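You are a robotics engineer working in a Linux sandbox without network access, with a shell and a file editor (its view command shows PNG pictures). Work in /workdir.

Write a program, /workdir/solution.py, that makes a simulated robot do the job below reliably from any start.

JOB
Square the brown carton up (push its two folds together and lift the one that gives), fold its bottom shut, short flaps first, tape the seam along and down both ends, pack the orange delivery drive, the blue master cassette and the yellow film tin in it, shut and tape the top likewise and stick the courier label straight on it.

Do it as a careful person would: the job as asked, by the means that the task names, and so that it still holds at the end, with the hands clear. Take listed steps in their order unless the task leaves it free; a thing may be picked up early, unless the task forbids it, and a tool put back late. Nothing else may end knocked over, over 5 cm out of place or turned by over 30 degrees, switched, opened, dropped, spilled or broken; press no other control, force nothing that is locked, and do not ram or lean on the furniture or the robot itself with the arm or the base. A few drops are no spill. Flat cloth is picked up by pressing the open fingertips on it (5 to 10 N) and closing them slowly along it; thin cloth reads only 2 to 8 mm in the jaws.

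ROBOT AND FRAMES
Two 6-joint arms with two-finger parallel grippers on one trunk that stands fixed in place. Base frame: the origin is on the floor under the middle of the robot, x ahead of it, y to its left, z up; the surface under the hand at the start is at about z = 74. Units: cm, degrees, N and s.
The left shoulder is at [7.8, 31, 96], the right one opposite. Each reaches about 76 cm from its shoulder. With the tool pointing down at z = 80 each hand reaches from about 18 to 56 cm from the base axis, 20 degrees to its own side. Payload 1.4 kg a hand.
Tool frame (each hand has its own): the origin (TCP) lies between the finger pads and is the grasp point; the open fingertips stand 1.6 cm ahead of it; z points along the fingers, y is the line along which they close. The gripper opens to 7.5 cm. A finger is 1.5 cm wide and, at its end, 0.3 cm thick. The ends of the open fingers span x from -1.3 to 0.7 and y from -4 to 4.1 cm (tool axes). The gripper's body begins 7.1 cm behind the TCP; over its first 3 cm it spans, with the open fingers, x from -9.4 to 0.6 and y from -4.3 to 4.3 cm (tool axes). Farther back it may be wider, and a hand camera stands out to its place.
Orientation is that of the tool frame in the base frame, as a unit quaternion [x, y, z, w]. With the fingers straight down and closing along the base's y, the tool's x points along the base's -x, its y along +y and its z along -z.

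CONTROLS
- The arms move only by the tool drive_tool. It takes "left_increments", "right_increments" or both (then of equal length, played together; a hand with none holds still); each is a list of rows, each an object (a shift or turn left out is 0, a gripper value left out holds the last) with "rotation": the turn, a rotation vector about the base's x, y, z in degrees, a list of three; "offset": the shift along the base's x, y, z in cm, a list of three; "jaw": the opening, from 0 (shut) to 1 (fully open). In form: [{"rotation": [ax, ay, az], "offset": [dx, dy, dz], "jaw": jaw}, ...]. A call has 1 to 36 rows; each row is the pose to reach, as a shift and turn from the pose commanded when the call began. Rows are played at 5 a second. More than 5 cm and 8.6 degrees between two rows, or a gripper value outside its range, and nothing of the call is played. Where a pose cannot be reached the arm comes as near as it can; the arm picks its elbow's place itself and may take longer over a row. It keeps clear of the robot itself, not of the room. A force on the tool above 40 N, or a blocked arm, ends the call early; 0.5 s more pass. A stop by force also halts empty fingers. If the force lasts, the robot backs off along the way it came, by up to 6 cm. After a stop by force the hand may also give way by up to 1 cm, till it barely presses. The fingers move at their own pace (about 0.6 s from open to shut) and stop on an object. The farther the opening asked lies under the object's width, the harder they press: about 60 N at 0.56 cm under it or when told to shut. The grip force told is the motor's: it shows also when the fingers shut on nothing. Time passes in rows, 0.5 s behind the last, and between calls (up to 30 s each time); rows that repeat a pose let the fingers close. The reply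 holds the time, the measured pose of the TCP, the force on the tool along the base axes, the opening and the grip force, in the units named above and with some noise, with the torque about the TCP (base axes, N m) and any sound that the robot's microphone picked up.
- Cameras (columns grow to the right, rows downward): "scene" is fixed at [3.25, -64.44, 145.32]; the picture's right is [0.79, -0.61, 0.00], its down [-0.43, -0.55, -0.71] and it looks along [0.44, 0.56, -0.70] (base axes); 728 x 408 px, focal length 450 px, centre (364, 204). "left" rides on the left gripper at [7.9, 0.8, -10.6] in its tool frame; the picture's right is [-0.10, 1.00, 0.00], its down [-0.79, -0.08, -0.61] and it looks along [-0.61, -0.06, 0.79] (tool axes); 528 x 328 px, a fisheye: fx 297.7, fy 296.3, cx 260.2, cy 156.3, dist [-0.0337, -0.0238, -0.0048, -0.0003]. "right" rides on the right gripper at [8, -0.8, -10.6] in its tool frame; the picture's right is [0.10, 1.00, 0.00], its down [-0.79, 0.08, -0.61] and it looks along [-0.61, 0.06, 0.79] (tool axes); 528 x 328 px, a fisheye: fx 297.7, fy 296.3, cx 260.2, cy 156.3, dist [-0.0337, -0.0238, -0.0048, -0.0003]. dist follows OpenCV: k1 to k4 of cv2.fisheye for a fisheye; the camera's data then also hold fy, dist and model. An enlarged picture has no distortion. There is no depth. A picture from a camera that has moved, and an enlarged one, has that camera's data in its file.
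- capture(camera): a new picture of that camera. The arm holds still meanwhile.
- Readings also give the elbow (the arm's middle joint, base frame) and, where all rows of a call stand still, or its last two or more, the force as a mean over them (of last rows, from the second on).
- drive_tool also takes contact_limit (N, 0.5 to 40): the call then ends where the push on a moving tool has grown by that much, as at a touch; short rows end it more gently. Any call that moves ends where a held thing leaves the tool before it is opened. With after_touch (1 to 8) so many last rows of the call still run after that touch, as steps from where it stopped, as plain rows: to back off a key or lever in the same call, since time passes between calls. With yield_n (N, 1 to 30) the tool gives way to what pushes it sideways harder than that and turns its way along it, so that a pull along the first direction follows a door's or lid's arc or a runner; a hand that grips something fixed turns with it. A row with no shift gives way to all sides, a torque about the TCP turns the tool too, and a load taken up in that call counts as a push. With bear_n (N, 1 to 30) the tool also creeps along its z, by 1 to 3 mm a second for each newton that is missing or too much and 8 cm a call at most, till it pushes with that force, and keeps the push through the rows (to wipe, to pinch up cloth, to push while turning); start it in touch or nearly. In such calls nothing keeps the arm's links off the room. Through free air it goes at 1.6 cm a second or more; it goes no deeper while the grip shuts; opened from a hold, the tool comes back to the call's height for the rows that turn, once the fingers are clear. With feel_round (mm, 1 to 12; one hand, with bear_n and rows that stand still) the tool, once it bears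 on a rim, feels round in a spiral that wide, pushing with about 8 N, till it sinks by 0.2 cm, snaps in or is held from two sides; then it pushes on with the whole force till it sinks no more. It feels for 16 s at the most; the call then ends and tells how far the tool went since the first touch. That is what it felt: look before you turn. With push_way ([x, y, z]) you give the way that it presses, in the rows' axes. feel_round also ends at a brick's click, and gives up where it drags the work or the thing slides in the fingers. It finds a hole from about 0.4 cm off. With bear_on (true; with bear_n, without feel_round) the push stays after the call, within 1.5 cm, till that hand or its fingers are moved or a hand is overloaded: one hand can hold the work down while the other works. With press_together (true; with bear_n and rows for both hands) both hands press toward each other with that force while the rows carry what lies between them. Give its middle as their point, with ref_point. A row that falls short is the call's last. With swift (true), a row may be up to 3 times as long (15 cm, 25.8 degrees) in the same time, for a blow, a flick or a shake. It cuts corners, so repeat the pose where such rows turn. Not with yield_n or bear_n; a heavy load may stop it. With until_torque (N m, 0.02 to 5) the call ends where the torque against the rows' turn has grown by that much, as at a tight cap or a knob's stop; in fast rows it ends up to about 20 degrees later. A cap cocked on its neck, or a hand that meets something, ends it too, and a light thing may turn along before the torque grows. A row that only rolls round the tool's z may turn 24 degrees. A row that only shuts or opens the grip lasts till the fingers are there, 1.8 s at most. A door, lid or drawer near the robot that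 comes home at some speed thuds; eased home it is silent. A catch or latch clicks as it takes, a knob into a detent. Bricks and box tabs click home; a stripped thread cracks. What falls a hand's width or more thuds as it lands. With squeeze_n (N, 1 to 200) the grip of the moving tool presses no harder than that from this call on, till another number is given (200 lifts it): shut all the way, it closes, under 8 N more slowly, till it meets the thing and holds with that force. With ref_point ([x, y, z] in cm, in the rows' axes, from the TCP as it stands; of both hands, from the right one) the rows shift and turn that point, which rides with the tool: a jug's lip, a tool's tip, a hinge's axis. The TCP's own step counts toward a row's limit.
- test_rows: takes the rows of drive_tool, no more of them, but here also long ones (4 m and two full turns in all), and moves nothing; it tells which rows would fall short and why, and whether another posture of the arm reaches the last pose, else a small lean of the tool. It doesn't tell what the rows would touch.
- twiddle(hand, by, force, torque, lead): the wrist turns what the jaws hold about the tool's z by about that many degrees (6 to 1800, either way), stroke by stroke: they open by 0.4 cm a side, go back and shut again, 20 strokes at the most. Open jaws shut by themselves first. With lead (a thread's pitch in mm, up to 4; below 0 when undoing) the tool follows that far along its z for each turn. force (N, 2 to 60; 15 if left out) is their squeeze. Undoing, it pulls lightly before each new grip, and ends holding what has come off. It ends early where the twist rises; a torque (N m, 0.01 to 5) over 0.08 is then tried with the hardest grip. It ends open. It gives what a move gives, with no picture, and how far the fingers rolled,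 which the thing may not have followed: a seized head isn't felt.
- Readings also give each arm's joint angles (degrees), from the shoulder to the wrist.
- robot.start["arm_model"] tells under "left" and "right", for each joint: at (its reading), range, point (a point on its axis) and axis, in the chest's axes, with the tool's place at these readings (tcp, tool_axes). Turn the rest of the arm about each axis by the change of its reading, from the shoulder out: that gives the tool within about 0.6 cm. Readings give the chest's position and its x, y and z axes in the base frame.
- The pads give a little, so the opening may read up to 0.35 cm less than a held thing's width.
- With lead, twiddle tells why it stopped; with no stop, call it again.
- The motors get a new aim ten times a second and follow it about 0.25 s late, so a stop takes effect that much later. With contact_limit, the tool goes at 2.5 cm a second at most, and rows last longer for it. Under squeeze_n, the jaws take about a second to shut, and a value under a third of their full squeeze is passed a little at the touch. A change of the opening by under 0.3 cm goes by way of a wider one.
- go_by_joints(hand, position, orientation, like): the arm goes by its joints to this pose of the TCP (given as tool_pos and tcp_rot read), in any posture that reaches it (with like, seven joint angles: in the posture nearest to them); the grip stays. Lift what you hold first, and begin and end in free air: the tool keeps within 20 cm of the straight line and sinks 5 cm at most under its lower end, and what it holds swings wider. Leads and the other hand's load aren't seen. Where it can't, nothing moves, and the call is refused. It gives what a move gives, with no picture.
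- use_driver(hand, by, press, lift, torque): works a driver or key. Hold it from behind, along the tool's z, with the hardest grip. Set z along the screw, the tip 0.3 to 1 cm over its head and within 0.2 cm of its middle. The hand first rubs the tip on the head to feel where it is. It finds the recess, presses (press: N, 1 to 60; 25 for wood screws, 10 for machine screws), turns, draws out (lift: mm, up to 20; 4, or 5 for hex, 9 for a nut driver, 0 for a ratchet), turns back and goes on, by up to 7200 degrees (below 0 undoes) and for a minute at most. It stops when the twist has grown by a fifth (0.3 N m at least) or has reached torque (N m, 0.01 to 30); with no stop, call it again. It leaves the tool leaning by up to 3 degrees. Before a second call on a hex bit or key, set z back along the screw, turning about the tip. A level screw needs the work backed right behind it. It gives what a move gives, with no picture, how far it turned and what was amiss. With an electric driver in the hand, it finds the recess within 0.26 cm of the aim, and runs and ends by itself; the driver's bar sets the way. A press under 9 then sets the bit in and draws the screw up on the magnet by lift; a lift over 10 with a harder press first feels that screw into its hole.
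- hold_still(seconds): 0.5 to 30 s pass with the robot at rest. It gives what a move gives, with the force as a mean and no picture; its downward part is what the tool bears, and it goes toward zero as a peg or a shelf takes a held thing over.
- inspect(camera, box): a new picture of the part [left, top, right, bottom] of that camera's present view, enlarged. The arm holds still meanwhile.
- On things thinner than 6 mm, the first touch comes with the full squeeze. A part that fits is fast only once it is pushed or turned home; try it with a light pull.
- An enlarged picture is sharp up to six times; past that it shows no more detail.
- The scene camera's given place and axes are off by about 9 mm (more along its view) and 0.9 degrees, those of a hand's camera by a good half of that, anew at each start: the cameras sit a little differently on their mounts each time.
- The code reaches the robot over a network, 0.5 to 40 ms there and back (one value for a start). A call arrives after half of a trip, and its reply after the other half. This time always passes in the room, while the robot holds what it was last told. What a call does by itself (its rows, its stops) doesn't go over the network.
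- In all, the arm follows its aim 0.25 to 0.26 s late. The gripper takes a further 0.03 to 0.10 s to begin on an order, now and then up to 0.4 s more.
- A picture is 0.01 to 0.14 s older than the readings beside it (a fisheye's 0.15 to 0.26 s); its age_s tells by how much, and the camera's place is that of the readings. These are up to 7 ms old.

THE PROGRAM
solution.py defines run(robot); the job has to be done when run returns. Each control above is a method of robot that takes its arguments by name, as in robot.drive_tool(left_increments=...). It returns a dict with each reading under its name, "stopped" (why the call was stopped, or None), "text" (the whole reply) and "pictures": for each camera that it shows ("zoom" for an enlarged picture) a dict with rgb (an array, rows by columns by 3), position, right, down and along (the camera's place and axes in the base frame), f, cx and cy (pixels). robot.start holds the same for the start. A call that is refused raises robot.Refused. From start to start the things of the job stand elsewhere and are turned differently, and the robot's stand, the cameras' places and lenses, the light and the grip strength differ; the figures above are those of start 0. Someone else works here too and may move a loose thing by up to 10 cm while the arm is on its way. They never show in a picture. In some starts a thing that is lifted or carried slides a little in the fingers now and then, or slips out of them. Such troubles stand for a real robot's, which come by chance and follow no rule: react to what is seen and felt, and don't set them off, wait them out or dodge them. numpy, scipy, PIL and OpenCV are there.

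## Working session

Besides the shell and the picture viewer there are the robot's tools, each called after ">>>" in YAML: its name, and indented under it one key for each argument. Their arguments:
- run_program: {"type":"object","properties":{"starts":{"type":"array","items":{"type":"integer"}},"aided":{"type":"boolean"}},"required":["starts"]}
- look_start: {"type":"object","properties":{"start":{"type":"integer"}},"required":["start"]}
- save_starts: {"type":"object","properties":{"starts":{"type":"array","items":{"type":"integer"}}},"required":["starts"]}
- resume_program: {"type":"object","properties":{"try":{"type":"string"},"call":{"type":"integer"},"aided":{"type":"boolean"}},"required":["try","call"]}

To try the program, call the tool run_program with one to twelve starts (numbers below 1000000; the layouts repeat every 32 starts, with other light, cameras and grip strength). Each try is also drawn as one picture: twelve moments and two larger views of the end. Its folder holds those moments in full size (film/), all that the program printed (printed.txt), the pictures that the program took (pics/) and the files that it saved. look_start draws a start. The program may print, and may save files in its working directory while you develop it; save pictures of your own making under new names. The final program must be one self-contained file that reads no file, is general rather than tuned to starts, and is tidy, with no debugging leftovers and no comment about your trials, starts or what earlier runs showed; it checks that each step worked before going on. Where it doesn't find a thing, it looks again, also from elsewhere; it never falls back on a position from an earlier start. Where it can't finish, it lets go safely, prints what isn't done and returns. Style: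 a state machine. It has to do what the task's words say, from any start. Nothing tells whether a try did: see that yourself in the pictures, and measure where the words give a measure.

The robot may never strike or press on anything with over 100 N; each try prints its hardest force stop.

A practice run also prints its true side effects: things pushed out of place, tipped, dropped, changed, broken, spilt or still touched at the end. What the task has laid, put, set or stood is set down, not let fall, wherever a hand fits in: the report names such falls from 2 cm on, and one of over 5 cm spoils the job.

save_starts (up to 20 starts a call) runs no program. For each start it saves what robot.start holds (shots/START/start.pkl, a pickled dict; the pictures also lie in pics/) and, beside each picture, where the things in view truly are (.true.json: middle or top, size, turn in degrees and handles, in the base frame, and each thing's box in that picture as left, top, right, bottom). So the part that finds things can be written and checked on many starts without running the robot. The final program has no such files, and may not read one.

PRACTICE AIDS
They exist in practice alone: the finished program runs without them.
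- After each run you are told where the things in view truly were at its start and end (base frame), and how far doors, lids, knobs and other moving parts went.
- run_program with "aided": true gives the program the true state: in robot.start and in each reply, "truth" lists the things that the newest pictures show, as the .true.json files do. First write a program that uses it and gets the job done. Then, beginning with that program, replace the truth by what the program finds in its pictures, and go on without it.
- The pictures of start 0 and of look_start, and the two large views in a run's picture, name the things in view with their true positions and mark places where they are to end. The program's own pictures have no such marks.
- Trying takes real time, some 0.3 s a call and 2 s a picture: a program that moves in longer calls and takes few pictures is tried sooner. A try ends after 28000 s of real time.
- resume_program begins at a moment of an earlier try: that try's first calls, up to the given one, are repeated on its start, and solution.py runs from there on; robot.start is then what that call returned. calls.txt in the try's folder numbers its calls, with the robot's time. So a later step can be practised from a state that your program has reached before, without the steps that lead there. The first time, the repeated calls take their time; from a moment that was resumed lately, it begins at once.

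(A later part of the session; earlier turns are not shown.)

```bash
cd /workdir && cat src/d_camera.py src/e_eyes.py
```

```text
# ---------------------------------------------------------------- pictures

def ramp(values, low, high):
    """0 at `low`, rising evenly to 1 at `high`."""
    return np.clip((values - low) / (high - low), 0.0, 1.0)


# Hue is the direction of (log R/G, log G/B) in degrees and strength is its length: (hue from, hue to, least strength).
COLOURS = {"card": (33, 69, 0.27), "red": (-10, 27, 0.45), "orange": (30, 66, 0.55), "yellow": (73, 100, 0.4),
           "blue": (-160, -95, 0.17)}


class View:
    """A picture with its camera. `doubt` is how far the camera may be off, in cm and degrees."""

    def __init__(self, rgb, pose, focal, centre, doubt, dist=None, seen=None, grey=None):
        self.rgb, self.pose, self.focal, self.centre, self.doubt, self.dist = rgb, pose, focal, centre, doubt, dist
        self.seen = np.ones(rgb.shape[:2], np.uint8) if seen is None else seen
        self.smooth = cv2.GaussianBlur(rgb.astype(np.float32), (0, 0), 0.9)
        self.hand = self.angles = None  # of a hand's camera: which hand, and its joints as read
        logs = np.log(self.smooth + 4)
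        if grey is None:
            pale = logs[(np.abs(np.diff(logs)).max(-1) < 0.25) & (self.smooth.min(-1) > 70)]
            grey = np.median(pale[np.argsort(pale[:, 0] - pale[:, 2])[:len(pale) * 2 // 3]], 0) if len(pale) > 99 else np.full(3, 5.0)
        self.grey = grey  # the table's colour
        red, green = np.moveaxis(-np.diff(logs - grey), -1, 0).astype(np.float32)
        self.hue, self.strength = np.degrees(np.arctan2(green, red)), np.hypot(red, green)
        self.light = np.exp((logs - grey).max(-1)).astype(np.float32)

    @classmethod
    def of(cls, picture, doubt):
        axes = np.array([picture["right"], picture["down"], picture["along"]], float).T
        return cls(np.ascontiguousarray(picture["rgb"]),
                   Pose(picture["position"], Rotation.from_matrix(axes).as_matrix()),
                   vec(picture["f"], picture.get("fy", picture["f"])), vec(picture["cx"], picture["cy"]) - 0.5, doubt,
                   np.array(picture["dist"], float) if picture.get("model") == "fisheye" else None)

    def _bent(self, angle):
        return angle * np.polyval([*self.dist[::-1], 1.0], angle ** 2)

    def project(self, points, pose=None):
        """Pixels of base-frame points."""
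        local = (pose or self.pose).inv() @ points
        if self.dist is None:
            return local[..., :2] / np.maximum(local[..., 2:], 1.0) * self.focal + self.centre
        radius = np.maximum(np.linalg.norm(local[..., :2], axis=-1, keepdims=True), 1e-9)
        angle = np.minimum(np.arctan2(radius, local[..., 2:]), 1.35)
        return local[..., :2] / radius * self._bent(angle) * self.focal + self.centre

    def rays(self, pixels):
        flat = (np.asarray(pixels, float) - self.centre) / self.focal
        if self.dist is not None:
            radius = np.maximum(np.linalg.norm(flat, axis=-1, keepdims=True), 1e-9)
            angles = np.linspace(0, 1.35, 300)
            flat = flat / radius * np.tan(np.interp(radius, self._bent(angles), angles))
        return np.concatenate([flat, np.ones_like(flat[..., :1])], -1) @ self.pose.R.T

    def hide(self, centres, radii):
        """Mark what lies behind these balls as not seen."""
        rows, columns = self.seen.shape
        rays = self.rays(np.stack(np.meshgrid(np.arange(1.5, columns, 4), np.arange(1.5, rows, 4)), -1))
        centres = centres - self.pose.p
        along = rays @ centres.T / np.linalg.norm(rays, axis=-1, keepdims=True)
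        free = (along < np.sqrt(np.maximum((centres ** 2).sum(1) - radii ** 2, 0))).all(-1)
        self.seen &= cv2.resize(free.astype(np.uint8), (columns, rows), interpolation=cv2.INTER_NEAREST)

    def sample(self, points, image=None):
        """An image's values at a grid of base-frame points; 0 outside it."""
        pixels = self.project(points).astype(np.float32)
        return cv2.remap(self.rgb if image is None else image, pixels, None, cv2.INTER_LINEAR)

    def facing(self, point, radius, half=200):
        """The picture as a straight lens aimed at `point` would show it, `radius` cm to all sides."""
        along = unit(point - self.pose.p)
        right = unit(np.cross(self.pose.R[:, 1], along))
        axes = np.array([right, np.cross(along, right), along]).T
        steps = np.arange(-half, half + 1) * radius / half
        grid = point + np.stack(np.meshgrid(steps, steps), -1) @ axes[:, :2].T
        focal = np.linalg.norm(point - self.pose.p) * half / radius
        seen = cv2.erode(self.sample(grid, self.seen), np.ones((5, 5), np.uint8))
        return View(self.sample(grid), Pose(self.pose.p, axes), vec(focal, focal), vec(half, half), self.doubt,
                    seen=seen, grey=self.grey)

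    def colour(self, name):
        """For each pixel, from -1 (not that colour) to 1 (that colour); 0 where it is hidden."""
        if name == "dark":
            share = np.minimum(ramp(self.light, 0.62, 0.42), ramp(self.strength, 0.6, 0.4))
        elif name == "pale":
            share = np.minimum(ramp(self.light, 0.45, 0.65), ramp(self.strength, 0.45, 0.3))
        else:
            low, high, least = COLOURS[name]
            high = high + 20 * ramp(self.smooth[..., 0], 230, 252)  # where red is clipped, the hue reads too high
            share = np.min([ramp(self.hue, low - 4, low + 4), ramp(self.hue, high + 4, high - 4),
                            ramp(self.strength, 0.7 * least, 1.3 * least)], 0)
        return (2 * share - 1) * self.seen


class Sighting:
    """One view's part in a fit: the camera's correction, and where the thing's outlines show in the picture."""

    SPACING, WINDOW = 5.0, 4

    def __init__(self, view, patches):
        self.view, self.patches = view, [(view.colour(name), chosen) for name, chosen in patches.items()]
        self.shift, self.spread = np.zeros(6), np.repeat(view.doubt, 3)
        self.ends = self.shares = self.normals = self.targets = self.weights = None

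    def camera(self, shift):
        return Pose(self.view.pose.p + shift[:3], from_rotvec(shift[3:]) @ self.view.pose.R)

    def silhouette(self, parts, chosen, shift):
        """The mask that the chosen parts cover, all corners' pixels, and the outlines as pairs of corner numbers."""
        mask, edges = np.zeros(self.view.seen.shape, np.uint8), []
        corners = self.view.project(np.vstack(parts), self.camera(shift)).astype(np.float32)
        firsts = np.cumsum([0] + [len(part) for part in parts])
        for k in chosen:
            hull = firsts[k] + cv2.convexHull(corners[firsts[k]:firsts[k + 1]], returnPoints=False).ravel()
            cv2.fillConvexPoly(mask, np.round(corners[hull] * 16).astype(np.int32), 1, shift=4)
            edges += zip(hull, [*hull[1:], hull[0]])
        return mask, corners, np.array(edges)

    def cover(self, parts, shift):
        """How much of the first patch's colour the parts cover, less what they cover of other colours."""
        colour, chosen = self.patches[0]
        return colour[self.silhouette(parts, chosen, shift)[0] > 0].sum()

    def trace(self, parts, reach):
        found = [self.trace_patch(parts, reach, *patch) for patch in self.patches]
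        self.ends, self.shares, self.normals, self.targets, self.weights = map(np.concatenate, zip(*found))

    def trace_patch(self, parts, reach, colour, chosen):
        """Look across the expected outline, `reach` pixels each way, for where the colour ends."""
        mask, corners, edges = self.silhouette(parts, chosen, self.shift)
        along = corners[edges[:, 1]] - corners[edges[:, 0]]
        lengths = np.linalg.norm(along, axis=1) + 1e-6
        places = np.interp(np.arange(0, lengths.sum() * 0.999, self.SPACING), np.r_[0, lengths.cumsum()], np.arange(len(edges) + 1))
        edge, share = places.astype(int), places[:, None] % 1
        pixels = corners[edges[edge, 0]] + share * along[edge]
        normals = along[edge, ::-1] * (1, -1) / lengths[edge, None]
        steps = np.arange(-reach - self.WINDOW - 1, reach + self.WINDOW + 2)
        grid = (pixels[:, None] + steps[:, None] * normals[:, None]).astype(np.float32)
        covered, seen, colour, rgb = (cv2.remap(image, grid, None, cv2.INTER_LINEAR)
                                      for image in (mask, self.view.seen, colour, self.view.smooth))
        kernel = -np.sign(np.arange(-self.WINDOW, self.WINDOW + 1.0))[None] / (2 * self.WINDOW)
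        seen = cv2.erode(seen, np.ones(kernel.shape, np.uint8))
        fall = np.maximum(cv2.filter2D(colour, -1, kernel), 0) * seen * (np.abs(steps) <= reach)
        slope = np.linalg.norm(np.gradient(rgb, axis=1), axis=-1)
        score = fall * slope * np.exp(-0.5 * (steps / reach) ** 2)
        peak = slope ** 3 * (np.abs(steps - steps[score.argmax(1), None]) <= 2) + 1e-9
        targets = (pixels * normals).sum(1) + peak @ steps / peak.sum(1)
        weights = ramp(fall[np.arange(len(fall)), score.argmax(1)], 0.15, 0.5)
        outer = (covered[:, (steps >= 2) & (steps <= 5)].max(1) == 0) & (seen[:, len(steps) // 2] > 0)
        return [found[outer] for found in (edges[edge], share, normals, targets, weights)]

    def misses(self, corners, shift):
        points = corners[self.ends[:, 0]] * (1 - self.shares) + corners[self.ends[:, 1]] * self.shares
        return (self.view.project(points, self.camera(shift)) * self.normals).sum(1) - self.targets


def climb(score, values, steps, scales=(4, 2, 1)):
    """Values near the given ones with the highest score, found by ever smaller steps."""
    best = score(values)
    for scale in scales:
        for _ in range(6):
            before = best
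            for step in np.vstack([steps, -steps]) * scale:
                if (tried := score(values + step)) > best:
                    values, best = values + step, tried
            if best == before:
                break
    return values


def refine(sightings, shape, guess, spread, reaches=(14, 10, 7, 5, 4, 3), levers=None):
    """Fit a shape's values and the cameras' corrections to the outlines; returns them with the share that agrees.

    `levers` tell, for each camera, what correction the values themselves call for.
    """
    values, size = np.array(guess, float), len(guess)
    for reach in reaches:
        for sighting in sightings:
            sighting.trace(shape(values), reach)
        for _ in range(2):
            corners = [np.vstack(shape(values + step)) for step in 0.01 * np.eye(size + 1, size)]
            rows, rests = [np.eye(size, size + 6 * len(sightings)) / spread[:, None]], [(values - guess) / spread]
            for k, sighting in enumerate(sightings):
                misses = sighting.misses(corners[-1], sighting.shift)
                lever = levers[k] if levers else np.zeros((6, size))
                J = np.zeros((rows[0].shape[1], len(misses) + 6))
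                J[:size] = np.hstack([[(sighting.misses(moved, sighting.shift) - misses) / 0.01 for moved in corners[:-1]], -lever.T])
                J[size + 6 * k:][:6] = np.hstack([[(sighting.misses(corners[-1], sighting.shift + step) - misses) / 0.01
                                                   for step in 0.01 * np.eye(6)], np.eye(6)])
                trust = np.r_[np.sqrt(sighting.weights) / (1 + (3 * misses / reach) ** 2) / (1.5 + 0.3 * reach), 1 / sighting.spread]
                rows.append((J * trust).T)
                rests.append(np.r_[misses, sighting.shift - lever @ values] * trust)
            J = np.vstack(rows)
            step = np.linalg.solve(J.T @ J, -J.T @ np.concatenate(rests))
            values += step[:size]
            for sighting, change in zip(sightings, step[size:].reshape(-1, 6)):
                sighting.shift = sighting.shift + change
    corners = np.vstack(shape(values))
    agrees = np.concatenate([(np.abs(s.misses(corners, s.shift)) < 2.0) * s.weights for s in sightings])
    return values, agrees.sum() / max(len(agrees), 30)
# ---------------------------------------------------------------- finding things

def finger_parts(opening):
    """The fingers as the hand's camera sees them, in the tool frame."""
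    sections = ((1.6, 0.3, 0.17, -0.7), (0.9, 0.5, 0.28, -1.4), (-2, 0.6, 0.8, -3.2), (-5, 0.65, 2.05, -5.1), (-6.3, 0.65, 2.25, -6.1))
    rings = np.array([[(front, thick, z), (back, 0, z), (front, 0.4 * thick, z)] for z, front, thick, back in sections]) + opening / 2 * Y
    return [np.vstack(some) * (1, side, 1) for side in (1, -1) for some in (rings[:3], rings[2:])]


class Eyes:
    """Takes pictures and finds the things in them."""

    CELL = 0.5
    MAP = np.stack(np.meshgrid(np.arange(16, 100, CELL), np.arange(-80, 65, CELL), TABLE, indexing="ij"), -1)[:, :, 0]

    def __init__(self, arms, pilot):
        self.arms, self.pilot = arms, pilot
        self.mount = {}  # each hand camera's pose in the tool frame
        self.front = self.bare = None  # the table's front edge, and on the map how far each cell is from clutter

    # ---- pictures

    def view(self, camera, picture):
        """A picture just taken, with the camera where the calibration puts it and the robot's own parts marked."""
        arms, view = self.arms, View.of(picture, (0.8, 0.7) if camera == "scene" else (0.25, 0.6))
        if camera in HANDS:
            fingers = finger_parts(max(arms.width(camera), 0))
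            view.pose = self.mount.get(camera) or arms.read_pose(camera).inv() @ view.pose
            view.seen[int(view.project(vec(0.6, 0, -5.8))[1]):] = 0
            sighting = Sighting(view, {"dark": range(4)})
            if camera not in self.mount:
                sighting.spread = np.repeat((0.35, 0.2), 3)
                refine([sighting], lambda _: fingers, vec(0), vec(1), (25, 18, 14, 10, 7, 5, 4, 3))
                self.mount[camera] = sighting.camera(sighting.shift)
            view.seen &= 1 - cv2.dilate(sighting.silhouette(fingers, range(4), sighting.shift)[0], np.ones((11, 11), np.uint8))
            view.hand, view.angles = camera, arms.joints(camera) - arms.model[camera].bias
            self.place(view)
        for hand in set(HANDS) - {camera}:
            centres, radii = self.pilot.balls(hand, arms.joints(hand), arms.width(hand))
            links = np.vstack([np.linspace(end, centres[-1], 9) for end in (arms.model[hand].points[0], centres[-4])])
            view.hide(np.vstack([centres, links]), np.r_[radii + 1.8, [5.0] * len(links)])
        return view

    def place(self, view):
        """Set a hand camera's pose by the joints; returns how it shifts and turns for each degree of each joint."""
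        model = self.arms.model[view.hand]
        tool, points, axes = model.chain(view.angles + model.bias)
        view.pose = tool @ self.mount[view.hand]
        return np.hstack([np.radians(np.cross(axes, view.pose.p - points)), axes]).T

    def look(self, cameras):
        self.arms.rest()
        return [self.view(camera, self.arms.robot.capture(camera=camera)["pictures"][camera]) for camera in cameras]

    def lookout(self, targets, distance, aside=0, lean=15):
        """Take the hands to where their cameras see the targets past the open fingers, and take their pictures."""
        pilot, step = self.pilot, {}

        def plan(hand, yaw, pitch, share):
            sight = vec(8.0, 0, -10.6) + share * distance * turn(Y, -26) @ Z
            axes = turn(Z, pilot.outward(hand, targets[hand]) - SIDE[hand] * yaw) @ turn(Y, -pitch) @ DOWN
            return [{**step, hand: placing(sight, targets[hand], axes)}]

        for hand in targets:
            (step,) = pilot.steps(plan, pilot.solids(), None, OPENING, hand=[hand], yaw=aside + vec(0, 15, -15, 30, -30, 45),
                                  pitch=lean + vec(0, 10, -10, 20, -20, -30), share=(1.0, 0.85, 1.2))
        pilot.go(step, dict.fromkeys(targets, OPENING))
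        return self.look(targets)

    def mosaic(self, views, colour, height):
        """On the map, from -1 to 1, how well the views agree on a colour at a height over the table."""
        grid, votes, weights = self.MAP + height * Z, 0.0, 0.0
        for view in views:
            sharpness = (view.focal[0] / np.linalg.norm(grid - view.pose.p, axis=-1) / view.doubt[0]) ** 2
            votes = votes + sharpness * view.sample(grid, view.colour(colour))
            weights = weights + sharpness * view.sample(grid, view.seen.astype(np.float32))
        return votes / (weights + 3.0)

    # ---- finding one thing

    def search(self, thing, views, near=None):
        """The values with which a thing's patches, seen from above, match the views best; within 14 cm of `near`."""
        rest = [] if thing.values is None else thing.values[3:]
        parts = thing.parts([0, 0, 0, *rest])
        count = int((np.linalg.norm(np.vstack(parts)[:, :2], axis=1).max() + 3) / self.CELL)
        steps = np.arange(-count, count + 1) * self.CELL
        grid = slab(steps, steps, [0]).reshape(len(steps), len(steps), 3)
        layers, taken = [], np.False_
        for colour, chosen in reversed(thing.patches.items()):
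            columns = Solids([np.vstack([parts[k] * (1, 1, 0) + z * Z for z in (-99, 99)]) for k in chosen])
            distance = columns.distance(grid)
            inside, ring = distance < 0, (distance > 1) & (distance < 3) & (colour != "pale")
            template = (inside & ~taken) / (inside & ~taken).sum() - 0.5 * ring / max(ring.sum(), 1)
            layers.append((self.mosaic(views, colour, parts[chosen[-1]][:, 2].max() - TABLE), template))
            taken = inside | taken
        middle = vec(50, 0, TABLE) if near is None else near
        barred = np.linalg.norm(self.MAP - middle, axis=-1) > (14 if near is not None else 75)
        best = (-math.inf, None)
        for yaw in range(-180, 180, 6):
            spin = cv2.getRotationMatrix2D((count, count), yaw, 1)
            scores = sum(cv2.filter2D(votes, -1, cv2.warpAffine(template, spin, template.shape), borderType=cv2.BORDER_CONSTANT)
                         for votes, template in layers) - 9 * barred
            if scores.max() > best[0]:
                best = (scores.max(), vec(*self.MAP.reshape(-1, 3)[scores.argmax(), :2], yaw, *rest))
        return best[1]

    @staticmethod
    def sightings(thing, views, values, spare=3.0):
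        middle, radius = thing.bounds(values)
        cuts = [view.facing(middle, radius + spare, int(np.clip(12 * (radius + spare), 100, 220))) for view in views]
        return [Sighting(cut, thing.patches) for cut in cuts if cut.seen.mean() > 0.25]

    def fit(self, thing, views, guess):
        """A thing's values near a guess, and the share of its outline that agrees."""
        sightings = self.sightings(thing, views, guess)
        return refine(sightings, thing.parts, guess, vec(3, 3, 15, 10)[:len(guess)]) if sightings else (guess, 0.0)

    def measure(self, thing, views):
        """Bring a thing's values up to date from the views; tells whether they show it."""
        guess = self.search(thing, views, thing.frame.p)
        values, share = self.fit(thing, views, guess)
        if share > 0.5:
            thing.values = values
        return share > 0.5

    def locate(self, thing, hands=HANDS):
        middle, radius = thing.bounds()
        self.measure(thing, self.lookout(dict.fromkeys(hands, middle), 23 + radius))

    # ---- the first look round

    def calibrate(self, carton, views):
        """Find the flat carton and the offsets of the joints' readings together."""
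        models = [self.arms.model[hand] for hand in HANDS]
        for reaches in ((25, 18, 14, 10, 7, 5), (10, 7, 5, 4, 3)):
            parts, (middle, _) = carton.parts(), carton.bounds()
            sightings, levers = [], []
            for view in views:
                lever = self.place(view)
                whole = Sighting(view, carton.patches)
                shift = climb(lambda tried: whole.cover(parts, tried), np.zeros(6), np.eye(6)[3:]) * (reaches[0] > 10)
                sightings.append(Sighting(view.facing(view.pose @ (whole.camera(shift).inv() @ middle), 24, 220), carton.patches))
                sightings[-1].shift = shift
                levers.append(np.hstack([np.zeros((6, 3))] + [lever * (hand == view.hand) for hand in HANDS]))
            values, share = refine(sightings, lambda tried: carton.parts([*tried[:3], carton.FLAT]), np.r_[carton.values[:3], np.zeros(12)],
                                   vec(9, 9, 30, *(1, 1, 1, 3, 3, 3) * 2) * reaches[0] / 25, reaches, levers)
            carton.values[:3] = values[:3]
            for model, change in zip(models, values[3:].reshape(2, 6)):
                model.bias = model.bias + change
        for hand in HANDS:
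            self.arms.aim[hand] = self.arms.pose(hand)
        return share

    def survey(self, carton, fixtures, items):
        views = [self.view(camera, picture) for camera, picture in self.arms.robot.start["pictures"].items()]
        views += self.lookout({"left": vec(50, 34, TABLE), "right": vec(48, -42, TABLE)}, 42, lean=5) + self.look(["scene"])
        views += self.lookout({"left": vec(58, 14, TABLE), "right": vec(54, -8, TABLE)}, 45)
        carton.values = vec(0, 0, 0, carton.FLAT)
        carton.values = carton.toward_robot(self.search(carton, views))
        close = []
        for distance, aside, lean in ((42, 0, 10), (32, 30, 0), (32, -25, 25), (27, 10, 15)):
            close += self.lookout(dict.fromkeys(HANDS, carton.bounds()[0]), distance, aside, lean)
        self.share = self.calibrate(carton, close)
        views += close
        for view in views:
            if view.hand:
                self.place(view)
        return views
```

```bash
cd /workdir && sed -n 1,330p src/f_job.py
```

```text
# ---------------------------------------------------------------- the job

def within(frame, *steps):
    """Steps that are given in a frame, in the base frame."""
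    return [{hand: frame @ pose for hand, pose in step.items()} for step in steps]


def mirrored(at, pitch, tilt, force=NOTHING):
    """A step with the left fingertips at `at`, and the right hand as the left one's mirror image."""
    return {hand: finger(hand, vec(1, side, 1) * at, pitch, tilt, vec(1, side, 1) * force) for hand, side in SIDE.items()}


def rolling(x, z, lean, force=NOTHING):
    """The step, in the lid's frame, that has the gun's roller at x and z on the seam and its handle leaning back."""
    c, s, _ = spoke(lean)
    axes = np.array([(s, 0, -c), (c, 0, s), (0, -1, 0)]).T @ Gun.TAPING_HOLD.R
    return {"right": placing(Gun.TAPING_HOLD.inv() @ Gun.ROLLER, (x, 0, z), axes, force)}


class Job:
    """The state machine. Each state does one step, checks it, and returns the state to go on with."""

    def __init__(self, robot):
        self.arms = Arms(robot)
        self.carton, self.gun, self.feeder = Carton(), Gun(), Feeder()
        self.items = [Item("delivery drive", "orange", (9.5, 5.5, 2.0), (7.4, 3.6), 3.6),
                      Item("film tin", "yellow", (5.6, 5.6, 2.1), (3.2, 3.2), -5.6),
                      Item("master cassette", "blue", (7.5, 5.2, 1.7), (6.0, 3.6), 0.5, layer=2.1)]
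        self.pilot = Pilot(self.arms, [self.carton, self.gun, self.feeder, *self.items])
        self.eyes = Eyes(self.arms, self.pilot)
        self.unpacked = list(self.items)
        self.gun_home = self.flat_place = self.tape_place = self.pack_place = None
        self.trim, self.label_tilt = NOTHING, 0

    # ---- looking round and making room

    def survey(self):
        self.eyes.survey(self.carton, [self.gun, self.feeder], self.items)
        self.gun_home = self.gun.frame
        return self.plan

    def plan(self):
        """Pick the places where the carton is squared up, taped and packed."""
        front, pilot = self.eyes.front, self.pilot
        fixed = Solids(self.feeder.parts() + self.gun.parts())
        swept = Solids(self.feeder.parts() + self.gun.parts() + self.gun.parts([*self.gun.values[:2], 60]))

        def spots(x, y, outline, solids):
            grid = [vec(x + dx, y + dy, TABLE) for dx in (0, 2, -2, -4) for dy in range(-10, 15, 2)]
            return sorted(grid, key=lambda p: 2 * abs(p[0] - x) + abs(p[1] - y) - 9 * min(0, solids.distance(p + outline).min()))[:9]

        def taping(spot, yaw):
            keys = [rolling(11.6, 0, 5, -4 * X), rolling(14, -4.6, 5), rolling(-11.6, -5.5, 56, 4 * X), rolling(-16, -4, 33)]
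            return [step for height in (16.4, 10.1) for step in within(level(*spot[:2], yaw, height), *keys)]

        def packing(spot, yaw):
            return [step for item in self.items for step in self.lowering(item, level(*spot[:2], yaw))]

        def squaring(spot):
            return sum(self.popping(Pose(spot + 11.6 * Y)) + self.clasping(Pose(spot)), [])

        choice, _ = pilot.choose(taping, spot=spots(np.clip(front + 10, 42, 48), -3, drum(0, 0, 14.5, [3]), swept), yaw=(-33, -38, -43))
        self.tape_place = level(*choice["spot"][:2], choice["yaw"])
        choice, _ = pilot.choose(packing, spot=spots(np.clip(front + 9, 38, 47), max(3, front - 26), drum(0, 0, 13, [3]), swept), yaw=(60, 50, 70))
        self.pack_place = level(*choice["spot"][:2], choice["yaw"])
        x, y = self.tape_place.p[:2]
        outline = slab(range(-12, 15, 2), range(-26, 13, 2), [3])
        self.flat_place = Pose(pilot.choose(squaring, fixed, spot=spots(x, y + 2, outline, fixed))[0]["spot"])
        return self.clear

    def clear(self):
        """Slide the things to pack out of the carton's way, to where the left hand reaches them well."""
        needed = [self.flat_place @ slab((-12, 12), (-24, 11), (0, 9)), self.flat_place @ slab((-2, 10), (10, 23), (0, 9)),
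                  self.tape_place @ drum(0, 0, 14.5, (0, 9)), self.pack_place @ drum(0, 0, 13, (0, 9))]
        for item in sorted(self.items, key=lambda item: self.pilot.reach("left", item.frame.p)):
            self.make_handy(item, needed)
        return self.lay_out

    def make_handy(self, item, needed):
        neighbours = Solids(self.feeder.parts() + [other.parts()[0] for other in self.unpacked if other is not item])
        needed = Solids(needed)

        def faults(points, spare):
            points = points + Z
            return np.maximum([item.radius + spare - needed.distance(points),
                               item.radius + spare + 1 - neighbours.distance(points),
                               item.radius + spare - 2 - self.eyes.bare_table(points),
                               self.pilot.reach("left", points) - 46 + spare,
                               29 + spare - points[..., 0]], 0).sum(0)

        for _ in range(4):
            if faults(item.frame.p, 0.0) == 0:
                return
            self.eyes.locate(item, ["left"])
            begin = item.frame.p
            grid = slab(range(22, 75), range(-20, 48), [TABLE])
            goal = grid[np.argmin(30 * faults(grid, 1.5) + np.linalg.norm(grid - begin, axis=1) - 1.05 * grid[:, 1])]
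            if np.linalg.norm(goal - begin) < 2.0:
                return
            self.drag(item, self.slide_way(item, goal, grid[::2]))
            self.eyes.locate(item, ["left"])
        raise Trouble(f"the {item.name} could not be slid within reach")

    def slide_way(self, item, goal, turns):
        """A way over the table with one turn, clear of the feeder and, as far as can be, of the other things."""
        begin, shares = item.frame.p, np.linspace(0, 1, 12)[:, None, None]
        hard, soft = Solids(self.feeder.parts()), self.pilot.solids(item)
        costs = 0
        for end in (begin, goal):
            points = end + shares * (turns - end) + 0.5 * Z
            short = [weight * np.maximum(item.radius + 1 - room, 0) ** 2 for weight, room in
                     ((3, hard.distance(points)), (1, soft.distance(points)), (1, self.eyes.bare_table(points) + 2),
                      (1, points[..., 0] - 30 + item.radius))]
            costs = costs + np.linalg.norm(turns - end, axis=1) * (1 + np.sum(short, 0).mean(0))
        return [begin, turns[np.argmin(costs)], goal]

    def drag(self, item, way):
        """Draw a thing over the table with a fingertip on its middle, or, from far off, between the fingers."""
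        arms, pilot = self.arms, self.pilot
        points = np.vstack([np.linspace(a, b, 8)[:-1] for a, b in zip(way, way[1:])] + way[-1:])
        hand = "right" if pilot.reach("left", way[0]) > max(pilot.reach("right", way[0]), 62) else "left"
        pinch = pilot.reach(hand, way[0]) > 63
        if pinch or hand == "right":
            points = points[:np.argmax(pilot.reach("left", points) < 58) + 1]

        def pressing(pitch, roll, yaw):
            def at(point, force=NOTHING):
                lean = np.interp(pilot.reach(hand, point), (25, 45, 56, 62), (8, 22, 25, 35)) + pitch
                return {hand: finger(hand, point + (item.height + 0.3) * Z, lean, 0, force, pilot.outward(hand, point) + yaw, roll)}
            pulls = [at(b, -4 * Z + 1.5 * unit(b - a + 1e-6)) for a, b in zip(points, points[1:])]
            return [at(points[0] + 3 * Z), at(points[0]), at(points[0], -4 * Z), *pulls, at(points[-1]), at(points[-1] + 4 * Z)]

        def pinching(pitch, share):
            outward = pilot.outward(hand, points[0])
            yaw = outward + share * wrap(item.values[2] - outward, 180) * (not item.round)
            grip = 1.6 * Z + (3.8 - item.length / 2) * spoke(yaw)
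            return [{hand: finger(hand, point + grip, pitch, yaw=yaw)}
                    for point in (points[0] + 4 * Z, points[0] + Z, *points, points[-1] + 5 * Z)]

        steps = (pilot.steps(pinching, pilot.solids(item), pitch=(42, 46, 50, 53), share=(1.0, 0.7)) if pinch else
                 pilot.steps(pressing, pilot.solids(item), pitch=(0, -8, 5), roll=(0, -25, 25), yaw=(0, 20, -20)))
        pilot.park(OTHER[hand])
        pilot.go(steps[0], {hand: OPENING * pinch})
        arms.move(*steps[1:3], speed=5)
        if pinch:
            arms.move(jaws={hand: 0})
        arms.move(*steps[3:-1], speed=5 if pinch else 9)
        if pinch:
            arms.move(jaws={hand: OPENING})
        arms.move(steps[-1])
        item.values[:2] = points[-1, :2]

    def lay_out(self):
        """Slide the flat carton to where both its folds are free."""
        carton = self.carton
        others, outline = self.pilot.solids(carton), slab(np.linspace(-11.5, 11.5, 9), np.linspace(-23, 10, 12), [1])
        for _ in range(4):
            self.eyes.locate(carton)
            begin = carton.frame @ Pose(R=turn(Z, -90))
            if (begin.gap(self.flat_place) < (1.8, 7)).all():
                return self.square_up

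            def on(frame, height, force=NOTHING):
                return within(frame @ Pose(-6.5 * Y), mirrored(vec(0, 11, height), 25, 10, force))[0]

            def frames(aside):
                return [begin.shifted(aside).toward(self.flat_place, share) for share in np.linspace(0, 1, 6)]

            def room(aside):
                return min(2.0, *(others.distance(frame @ outline).min() for frame in frames(aside))) - 0.05 * np.abs(aside).sum()

            way = [on(frame, 1.0, -5 * Z) for frame in [begin] + frames(max(slab((0, -3), (1, 4, 7), [0]), key=room))]
            for before, step in zip(way, way[1:]):
                for hand, pose in step.items():
                    pose.force += 2.0 * unit(pose @ TIP - before[hand] @ TIP)
            self.pilot.go(on(begin, 4), dict.fromkeys(HANDS, 0))
            self.arms.move(on(begin, 1.0), *way, on(self.flat_place, 1.0), on(self.flat_place, 5), speed=8)
            carton.values[:3] = *self.flat_place.p[:2], heading(self.flat_place.R[:, 1])
        raise Trouble("the flat carton did not slide to its place")

    # ---- squaring the carton up

    @staticmethod
    def popping(anchor, span=33.6):
        """Steps that push the flat carton against the left fingertips, lift its right fold, push it open and let go."""
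        def step(angle, length, push, tilt, under=0):
            along = turn(X, -angle) @ -Y
            return {"left": finger("left", 0.1 * Z, 10, tilt, vec(0, -min(0.7 * push, 4), -3)),
                    "right": finger("right", length * along + 0.1 * Z, 10, 18 + under - 0.75 * angle,
                                    -push * along - 2 * Z * (angle == 0))}

        def beside(height):
            return {"left": finger("left", height * Z, 10, 30), "right": finger("right", (0, -36.4, height), 10, 18)}

        away = {"left": finger("left", (0, 3.5, 5), 10, 50), "right": finger("right", (0, -27, 17), 10, 0)}
        phases = ([beside(4), beside(0.1), step(0, 36.4, 0, 30)], [step(0, span, 1, 30), step(0, span, 8, 30)],
                  [step(5, span, 8, 33)], [step(angle, span, 7, 30 + 0.65 * angle) for angle in (15, 25, 33)],
                  [step(34, 28, 4, 54, 10), step(37, 20.5, 4, 54, 15)], [step(35, 27, 0, 54, 10), away])
        return [within(anchor, *phase) for phase in phases]

    def square_up(self):
        carton, arms = self.carton, self.arms
        anchor = carton.frame @ Pose(11.6 * X, turn(Z, -90))
        lower, close, *_ = self.popping(anchor)
        self.pilot.go(lower[0], dict.fromkeys(HANDS, 0))
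        arms.move(*lower[1:], speed=6)
        arms.move(*close, speed=3)
        span = np.linalg.norm(arms.tip("left") - arms.tip("right"))
        if abs(span - 33.4) > 1.5:
            raise Trouble("the flat carton is not between the fingertips")
        _, _, prise, lift, push, leave = self.popping(Pose((*arms.tip("left")[:2], TABLE), anchor.R), span)
        arms.move(*prise, speed=3)
        arms.move(*lift, speed=6)
        arms.move(*push, speed=5)
        arms.move(*leave, speed=8)
        carton.values[3] = 48
        self.eyes.locate(carton)
        if carton.values[3] < 25:
            raise Trouble("the carton stayed flat")
        return self.stand_up

    @staticmethod
    def clasping(frame, corner=48.0):
        """Steps that push the lying, slanted carton square by its short bottom flaps and clasp it there."""
        def step(angle, gap=0.0, push=0.0, tilt=-3):
            c, s, _ = spoke(angle)
            up, out = vec(0, -c, s), vec(0, s, c)
            left = vec(-7.4, 10, 0.35) + 5.0 * up + (0.55 + gap) * out
            edge = vec(-7.8, -10, 0.35) + 12.7 * up - 0.35 * out
            right = edge - (0, gap + (1.1 if tilt < 20 else 0.2), 2.6)
            along = unit(left - (edge if tilt < 20 else right))
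            return {"left": finger("left", left, 30, 35 + 0.62 * (angle - 48), -push * along),
                    "right": finger("right", right, 30, tilt, push * along)}

        return [within(frame, step(corner, 3.5)),
                within(frame, step(corner), *(step(angle, 0, 3.5) for angle in np.linspace(corner, 98, 5)), step(96, 0, 3.5, 65))]

    def stand_up(self):
        """Lift the carton by its short bottom flaps, so that it swings bottom up, and crease them to hold it square."""
        carton, arms = self.carton, self.arms
        frame = carton.frame @ Pose(R=turn(Z, -90))
        near, clasp = self.clasping(frame, carton.values[3])
        self.pilot.go(near[0], dict.fromkeys(HANDS, 0))
        arms.move(*clasp, speed=4)
        begin = Pose((arms.tip("left") + arms.tip("right")) / 2, frame.R)
        first = begin.inv() @ arms.tip("left")
        last = np.linalg.norm(first) * unit(vec(-2.2, 10, 0))
        end = level(*self.tape_place.p[:2], 0, 21.2)

        def holding(left, pitch, tilt=65, push=3.5, press=0.0):
            return {hand: finger(hand, side * left, pitch, tilt, -side * push * unit(left) - press * Z) for hand, side in SIDE.items()}

        high = end.shifted(vec(-3.5, 0, 1.8))
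        lift = [within(begin.toward(high, share), holding(np.linalg.norm(first) * unit(first + (last - first) * share ** 2),
                                                          30 - 15 * share))[0] for share in (0, 0.3, 0.6, 0.85, 1)]
        arms.move(*lift, speed=6, dwell=3)
        crease = [within(end.shifted(offset), holding(last, 15))[0] for offset in (-1.5 * X, -2 * Z)]
        for angle in (20, 40, 60, 80):
            c, s, _ = spoke(angle)
            crease += within(end.shifted((3.5 * c + 0.5 * s - 5.5) * Z), holding(last - 3.5 * s * Y, 15, 65 - 0.4 * angle, 5 * c, 4 * s))
        arms.move(*crease, speed=4)
        arms.move(*within(end, holding(last + 5 * Y, 15, 30, 0)), speed=6)
        carton.lying, carton.upper, carton.values = False, (25, 0), vec(*end.p[:2], 97, 100)
        self.eyes.locate(carton)
        return self.short_flaps

    # ---- flaps

    def facing(self, yaw, height=0.0):
        """The standing carton's frame, by whichever end heads nearer to `yaw`."""
        x, y, own = self.carton.values[:3]
        return level(x, y, yaw + wrap(own - yaw, 180), height)

    def short_flaps(self):
        """Bend the short flaps far in, one while the other keeps the carton square, so that they spring back level."""
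        carton, arms = self.carton, self.arms
        frame = self.facing(90, carton.waist + carton.SHORT_HINGE) @ Pose(R=turn(Z, -90))
        rest = carton.upper[0]

        def plan(hand, pitch):
            def on(angle, push=0.0, gap=0.0):
                c, s, _ = spoke(angle)
                normal = vec(0, c, s)
                at = vec(-1.5, 10.17 - 5.6 * s, 5.6 * c) + (0.4 + gap) * normal
                return {hand: mirrored(at, pitch, np.interp(angle, (25, 90, 155), (40, 18, 7)), -push * normal)[hand]}

            fold = [on(angle, min(0.25 * (angle - rest), 5.5)) for angle in np.linspace(rest, 120, 8)]
            bend, wait = [on(138, 5.5), on(156, 6), on(156, 6), on(138, 4), on(120, 2.5)], [on(120, 4)] * 5
            return within(frame, on(rest, 0, 3), *fold, *(bend + wait if hand == "left" else wait + bend), on(95), on(75), on(75, 0, 9))

        steps = self.pilot.pair(plan, self.pilot.solids(carton), pitch=(18, 24, 30, 36))
        self.pilot.go(steps[0], dict.fromkeys(HANDS, 0))
        for phase in (steps[1:11], steps[11:16], steps[16:]):
            arms.move(*phase, speed=6)
        carton.upper, carton.values[3] = (88, 0), 90
        self.eyes.locate(carton)
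        return self.long_flaps

    def swing(self, place, tolerance=(2.0, 6.0)):
        """Pinch a long flap and slide the standing carton round to a place."""
        carton, arms = self.carton, self.arms
        for _ in range(4):
            begin = self.facing(heading(place.R[:, 0]))
            if (begin.gap(place) < tolerance).all():
                return
            least = wrap(heading(place.R[:, 0]) - heading(begin.R[:, 0]))

            def plan(hand, side, back, lean, pitch, angle):
                hold = Pose((0, side * 6.67, carton.lid + 4.4), turn(Z, back) @ turn(Y, -lean) @ DOWN)
                way = [Pose(begin.toward(place, share).p, turn(Z, share * angle) @ begin.R) @ hold for share in np.linspace(0, 1, 7)]
                first, last = (Pose(pose.p + 5 * Z, turn(spoke(self.pilot.outward(hand, pose.p) - 90), pitch) @ pose.R)
                               for pose in (way[0], way[-1]))
                return [{hand: pose} for pose in (first, *way, last)]

            steps = self.pilot.steps(plan, self.pilot.solids(carton), hand=("right", "left"), side=(1, -1), back=(0, 180),
                                     lean=(0, 15, -15, 30, -30), pitch=(10, 25), angle=(least, least - math.copysign(180, least)))
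            (hand,) = steps[0]
            self.pilot.park(OTHER[hand])
            self.pilot.go(steps[0], {hand: 4.5})
            arms.move(steps[1], speed=6)
            arms.move(jaws={hand: 0})
            arms.move(*steps[2:-1], spin=30, speed=10)
            arms.move(jaws={hand: 3.5})
            arms.move(steps[-1], speed=8)
            carton.values[:3] = *place.p[:2], heading(place.R[:, 0])
            self.eyes.locate(carton)
        raise Trouble("the carton did not slide to its place")

    def long_flaps(self):
        """Fold both long flaps down and leave the left hand's open fingers across the seam."""
```

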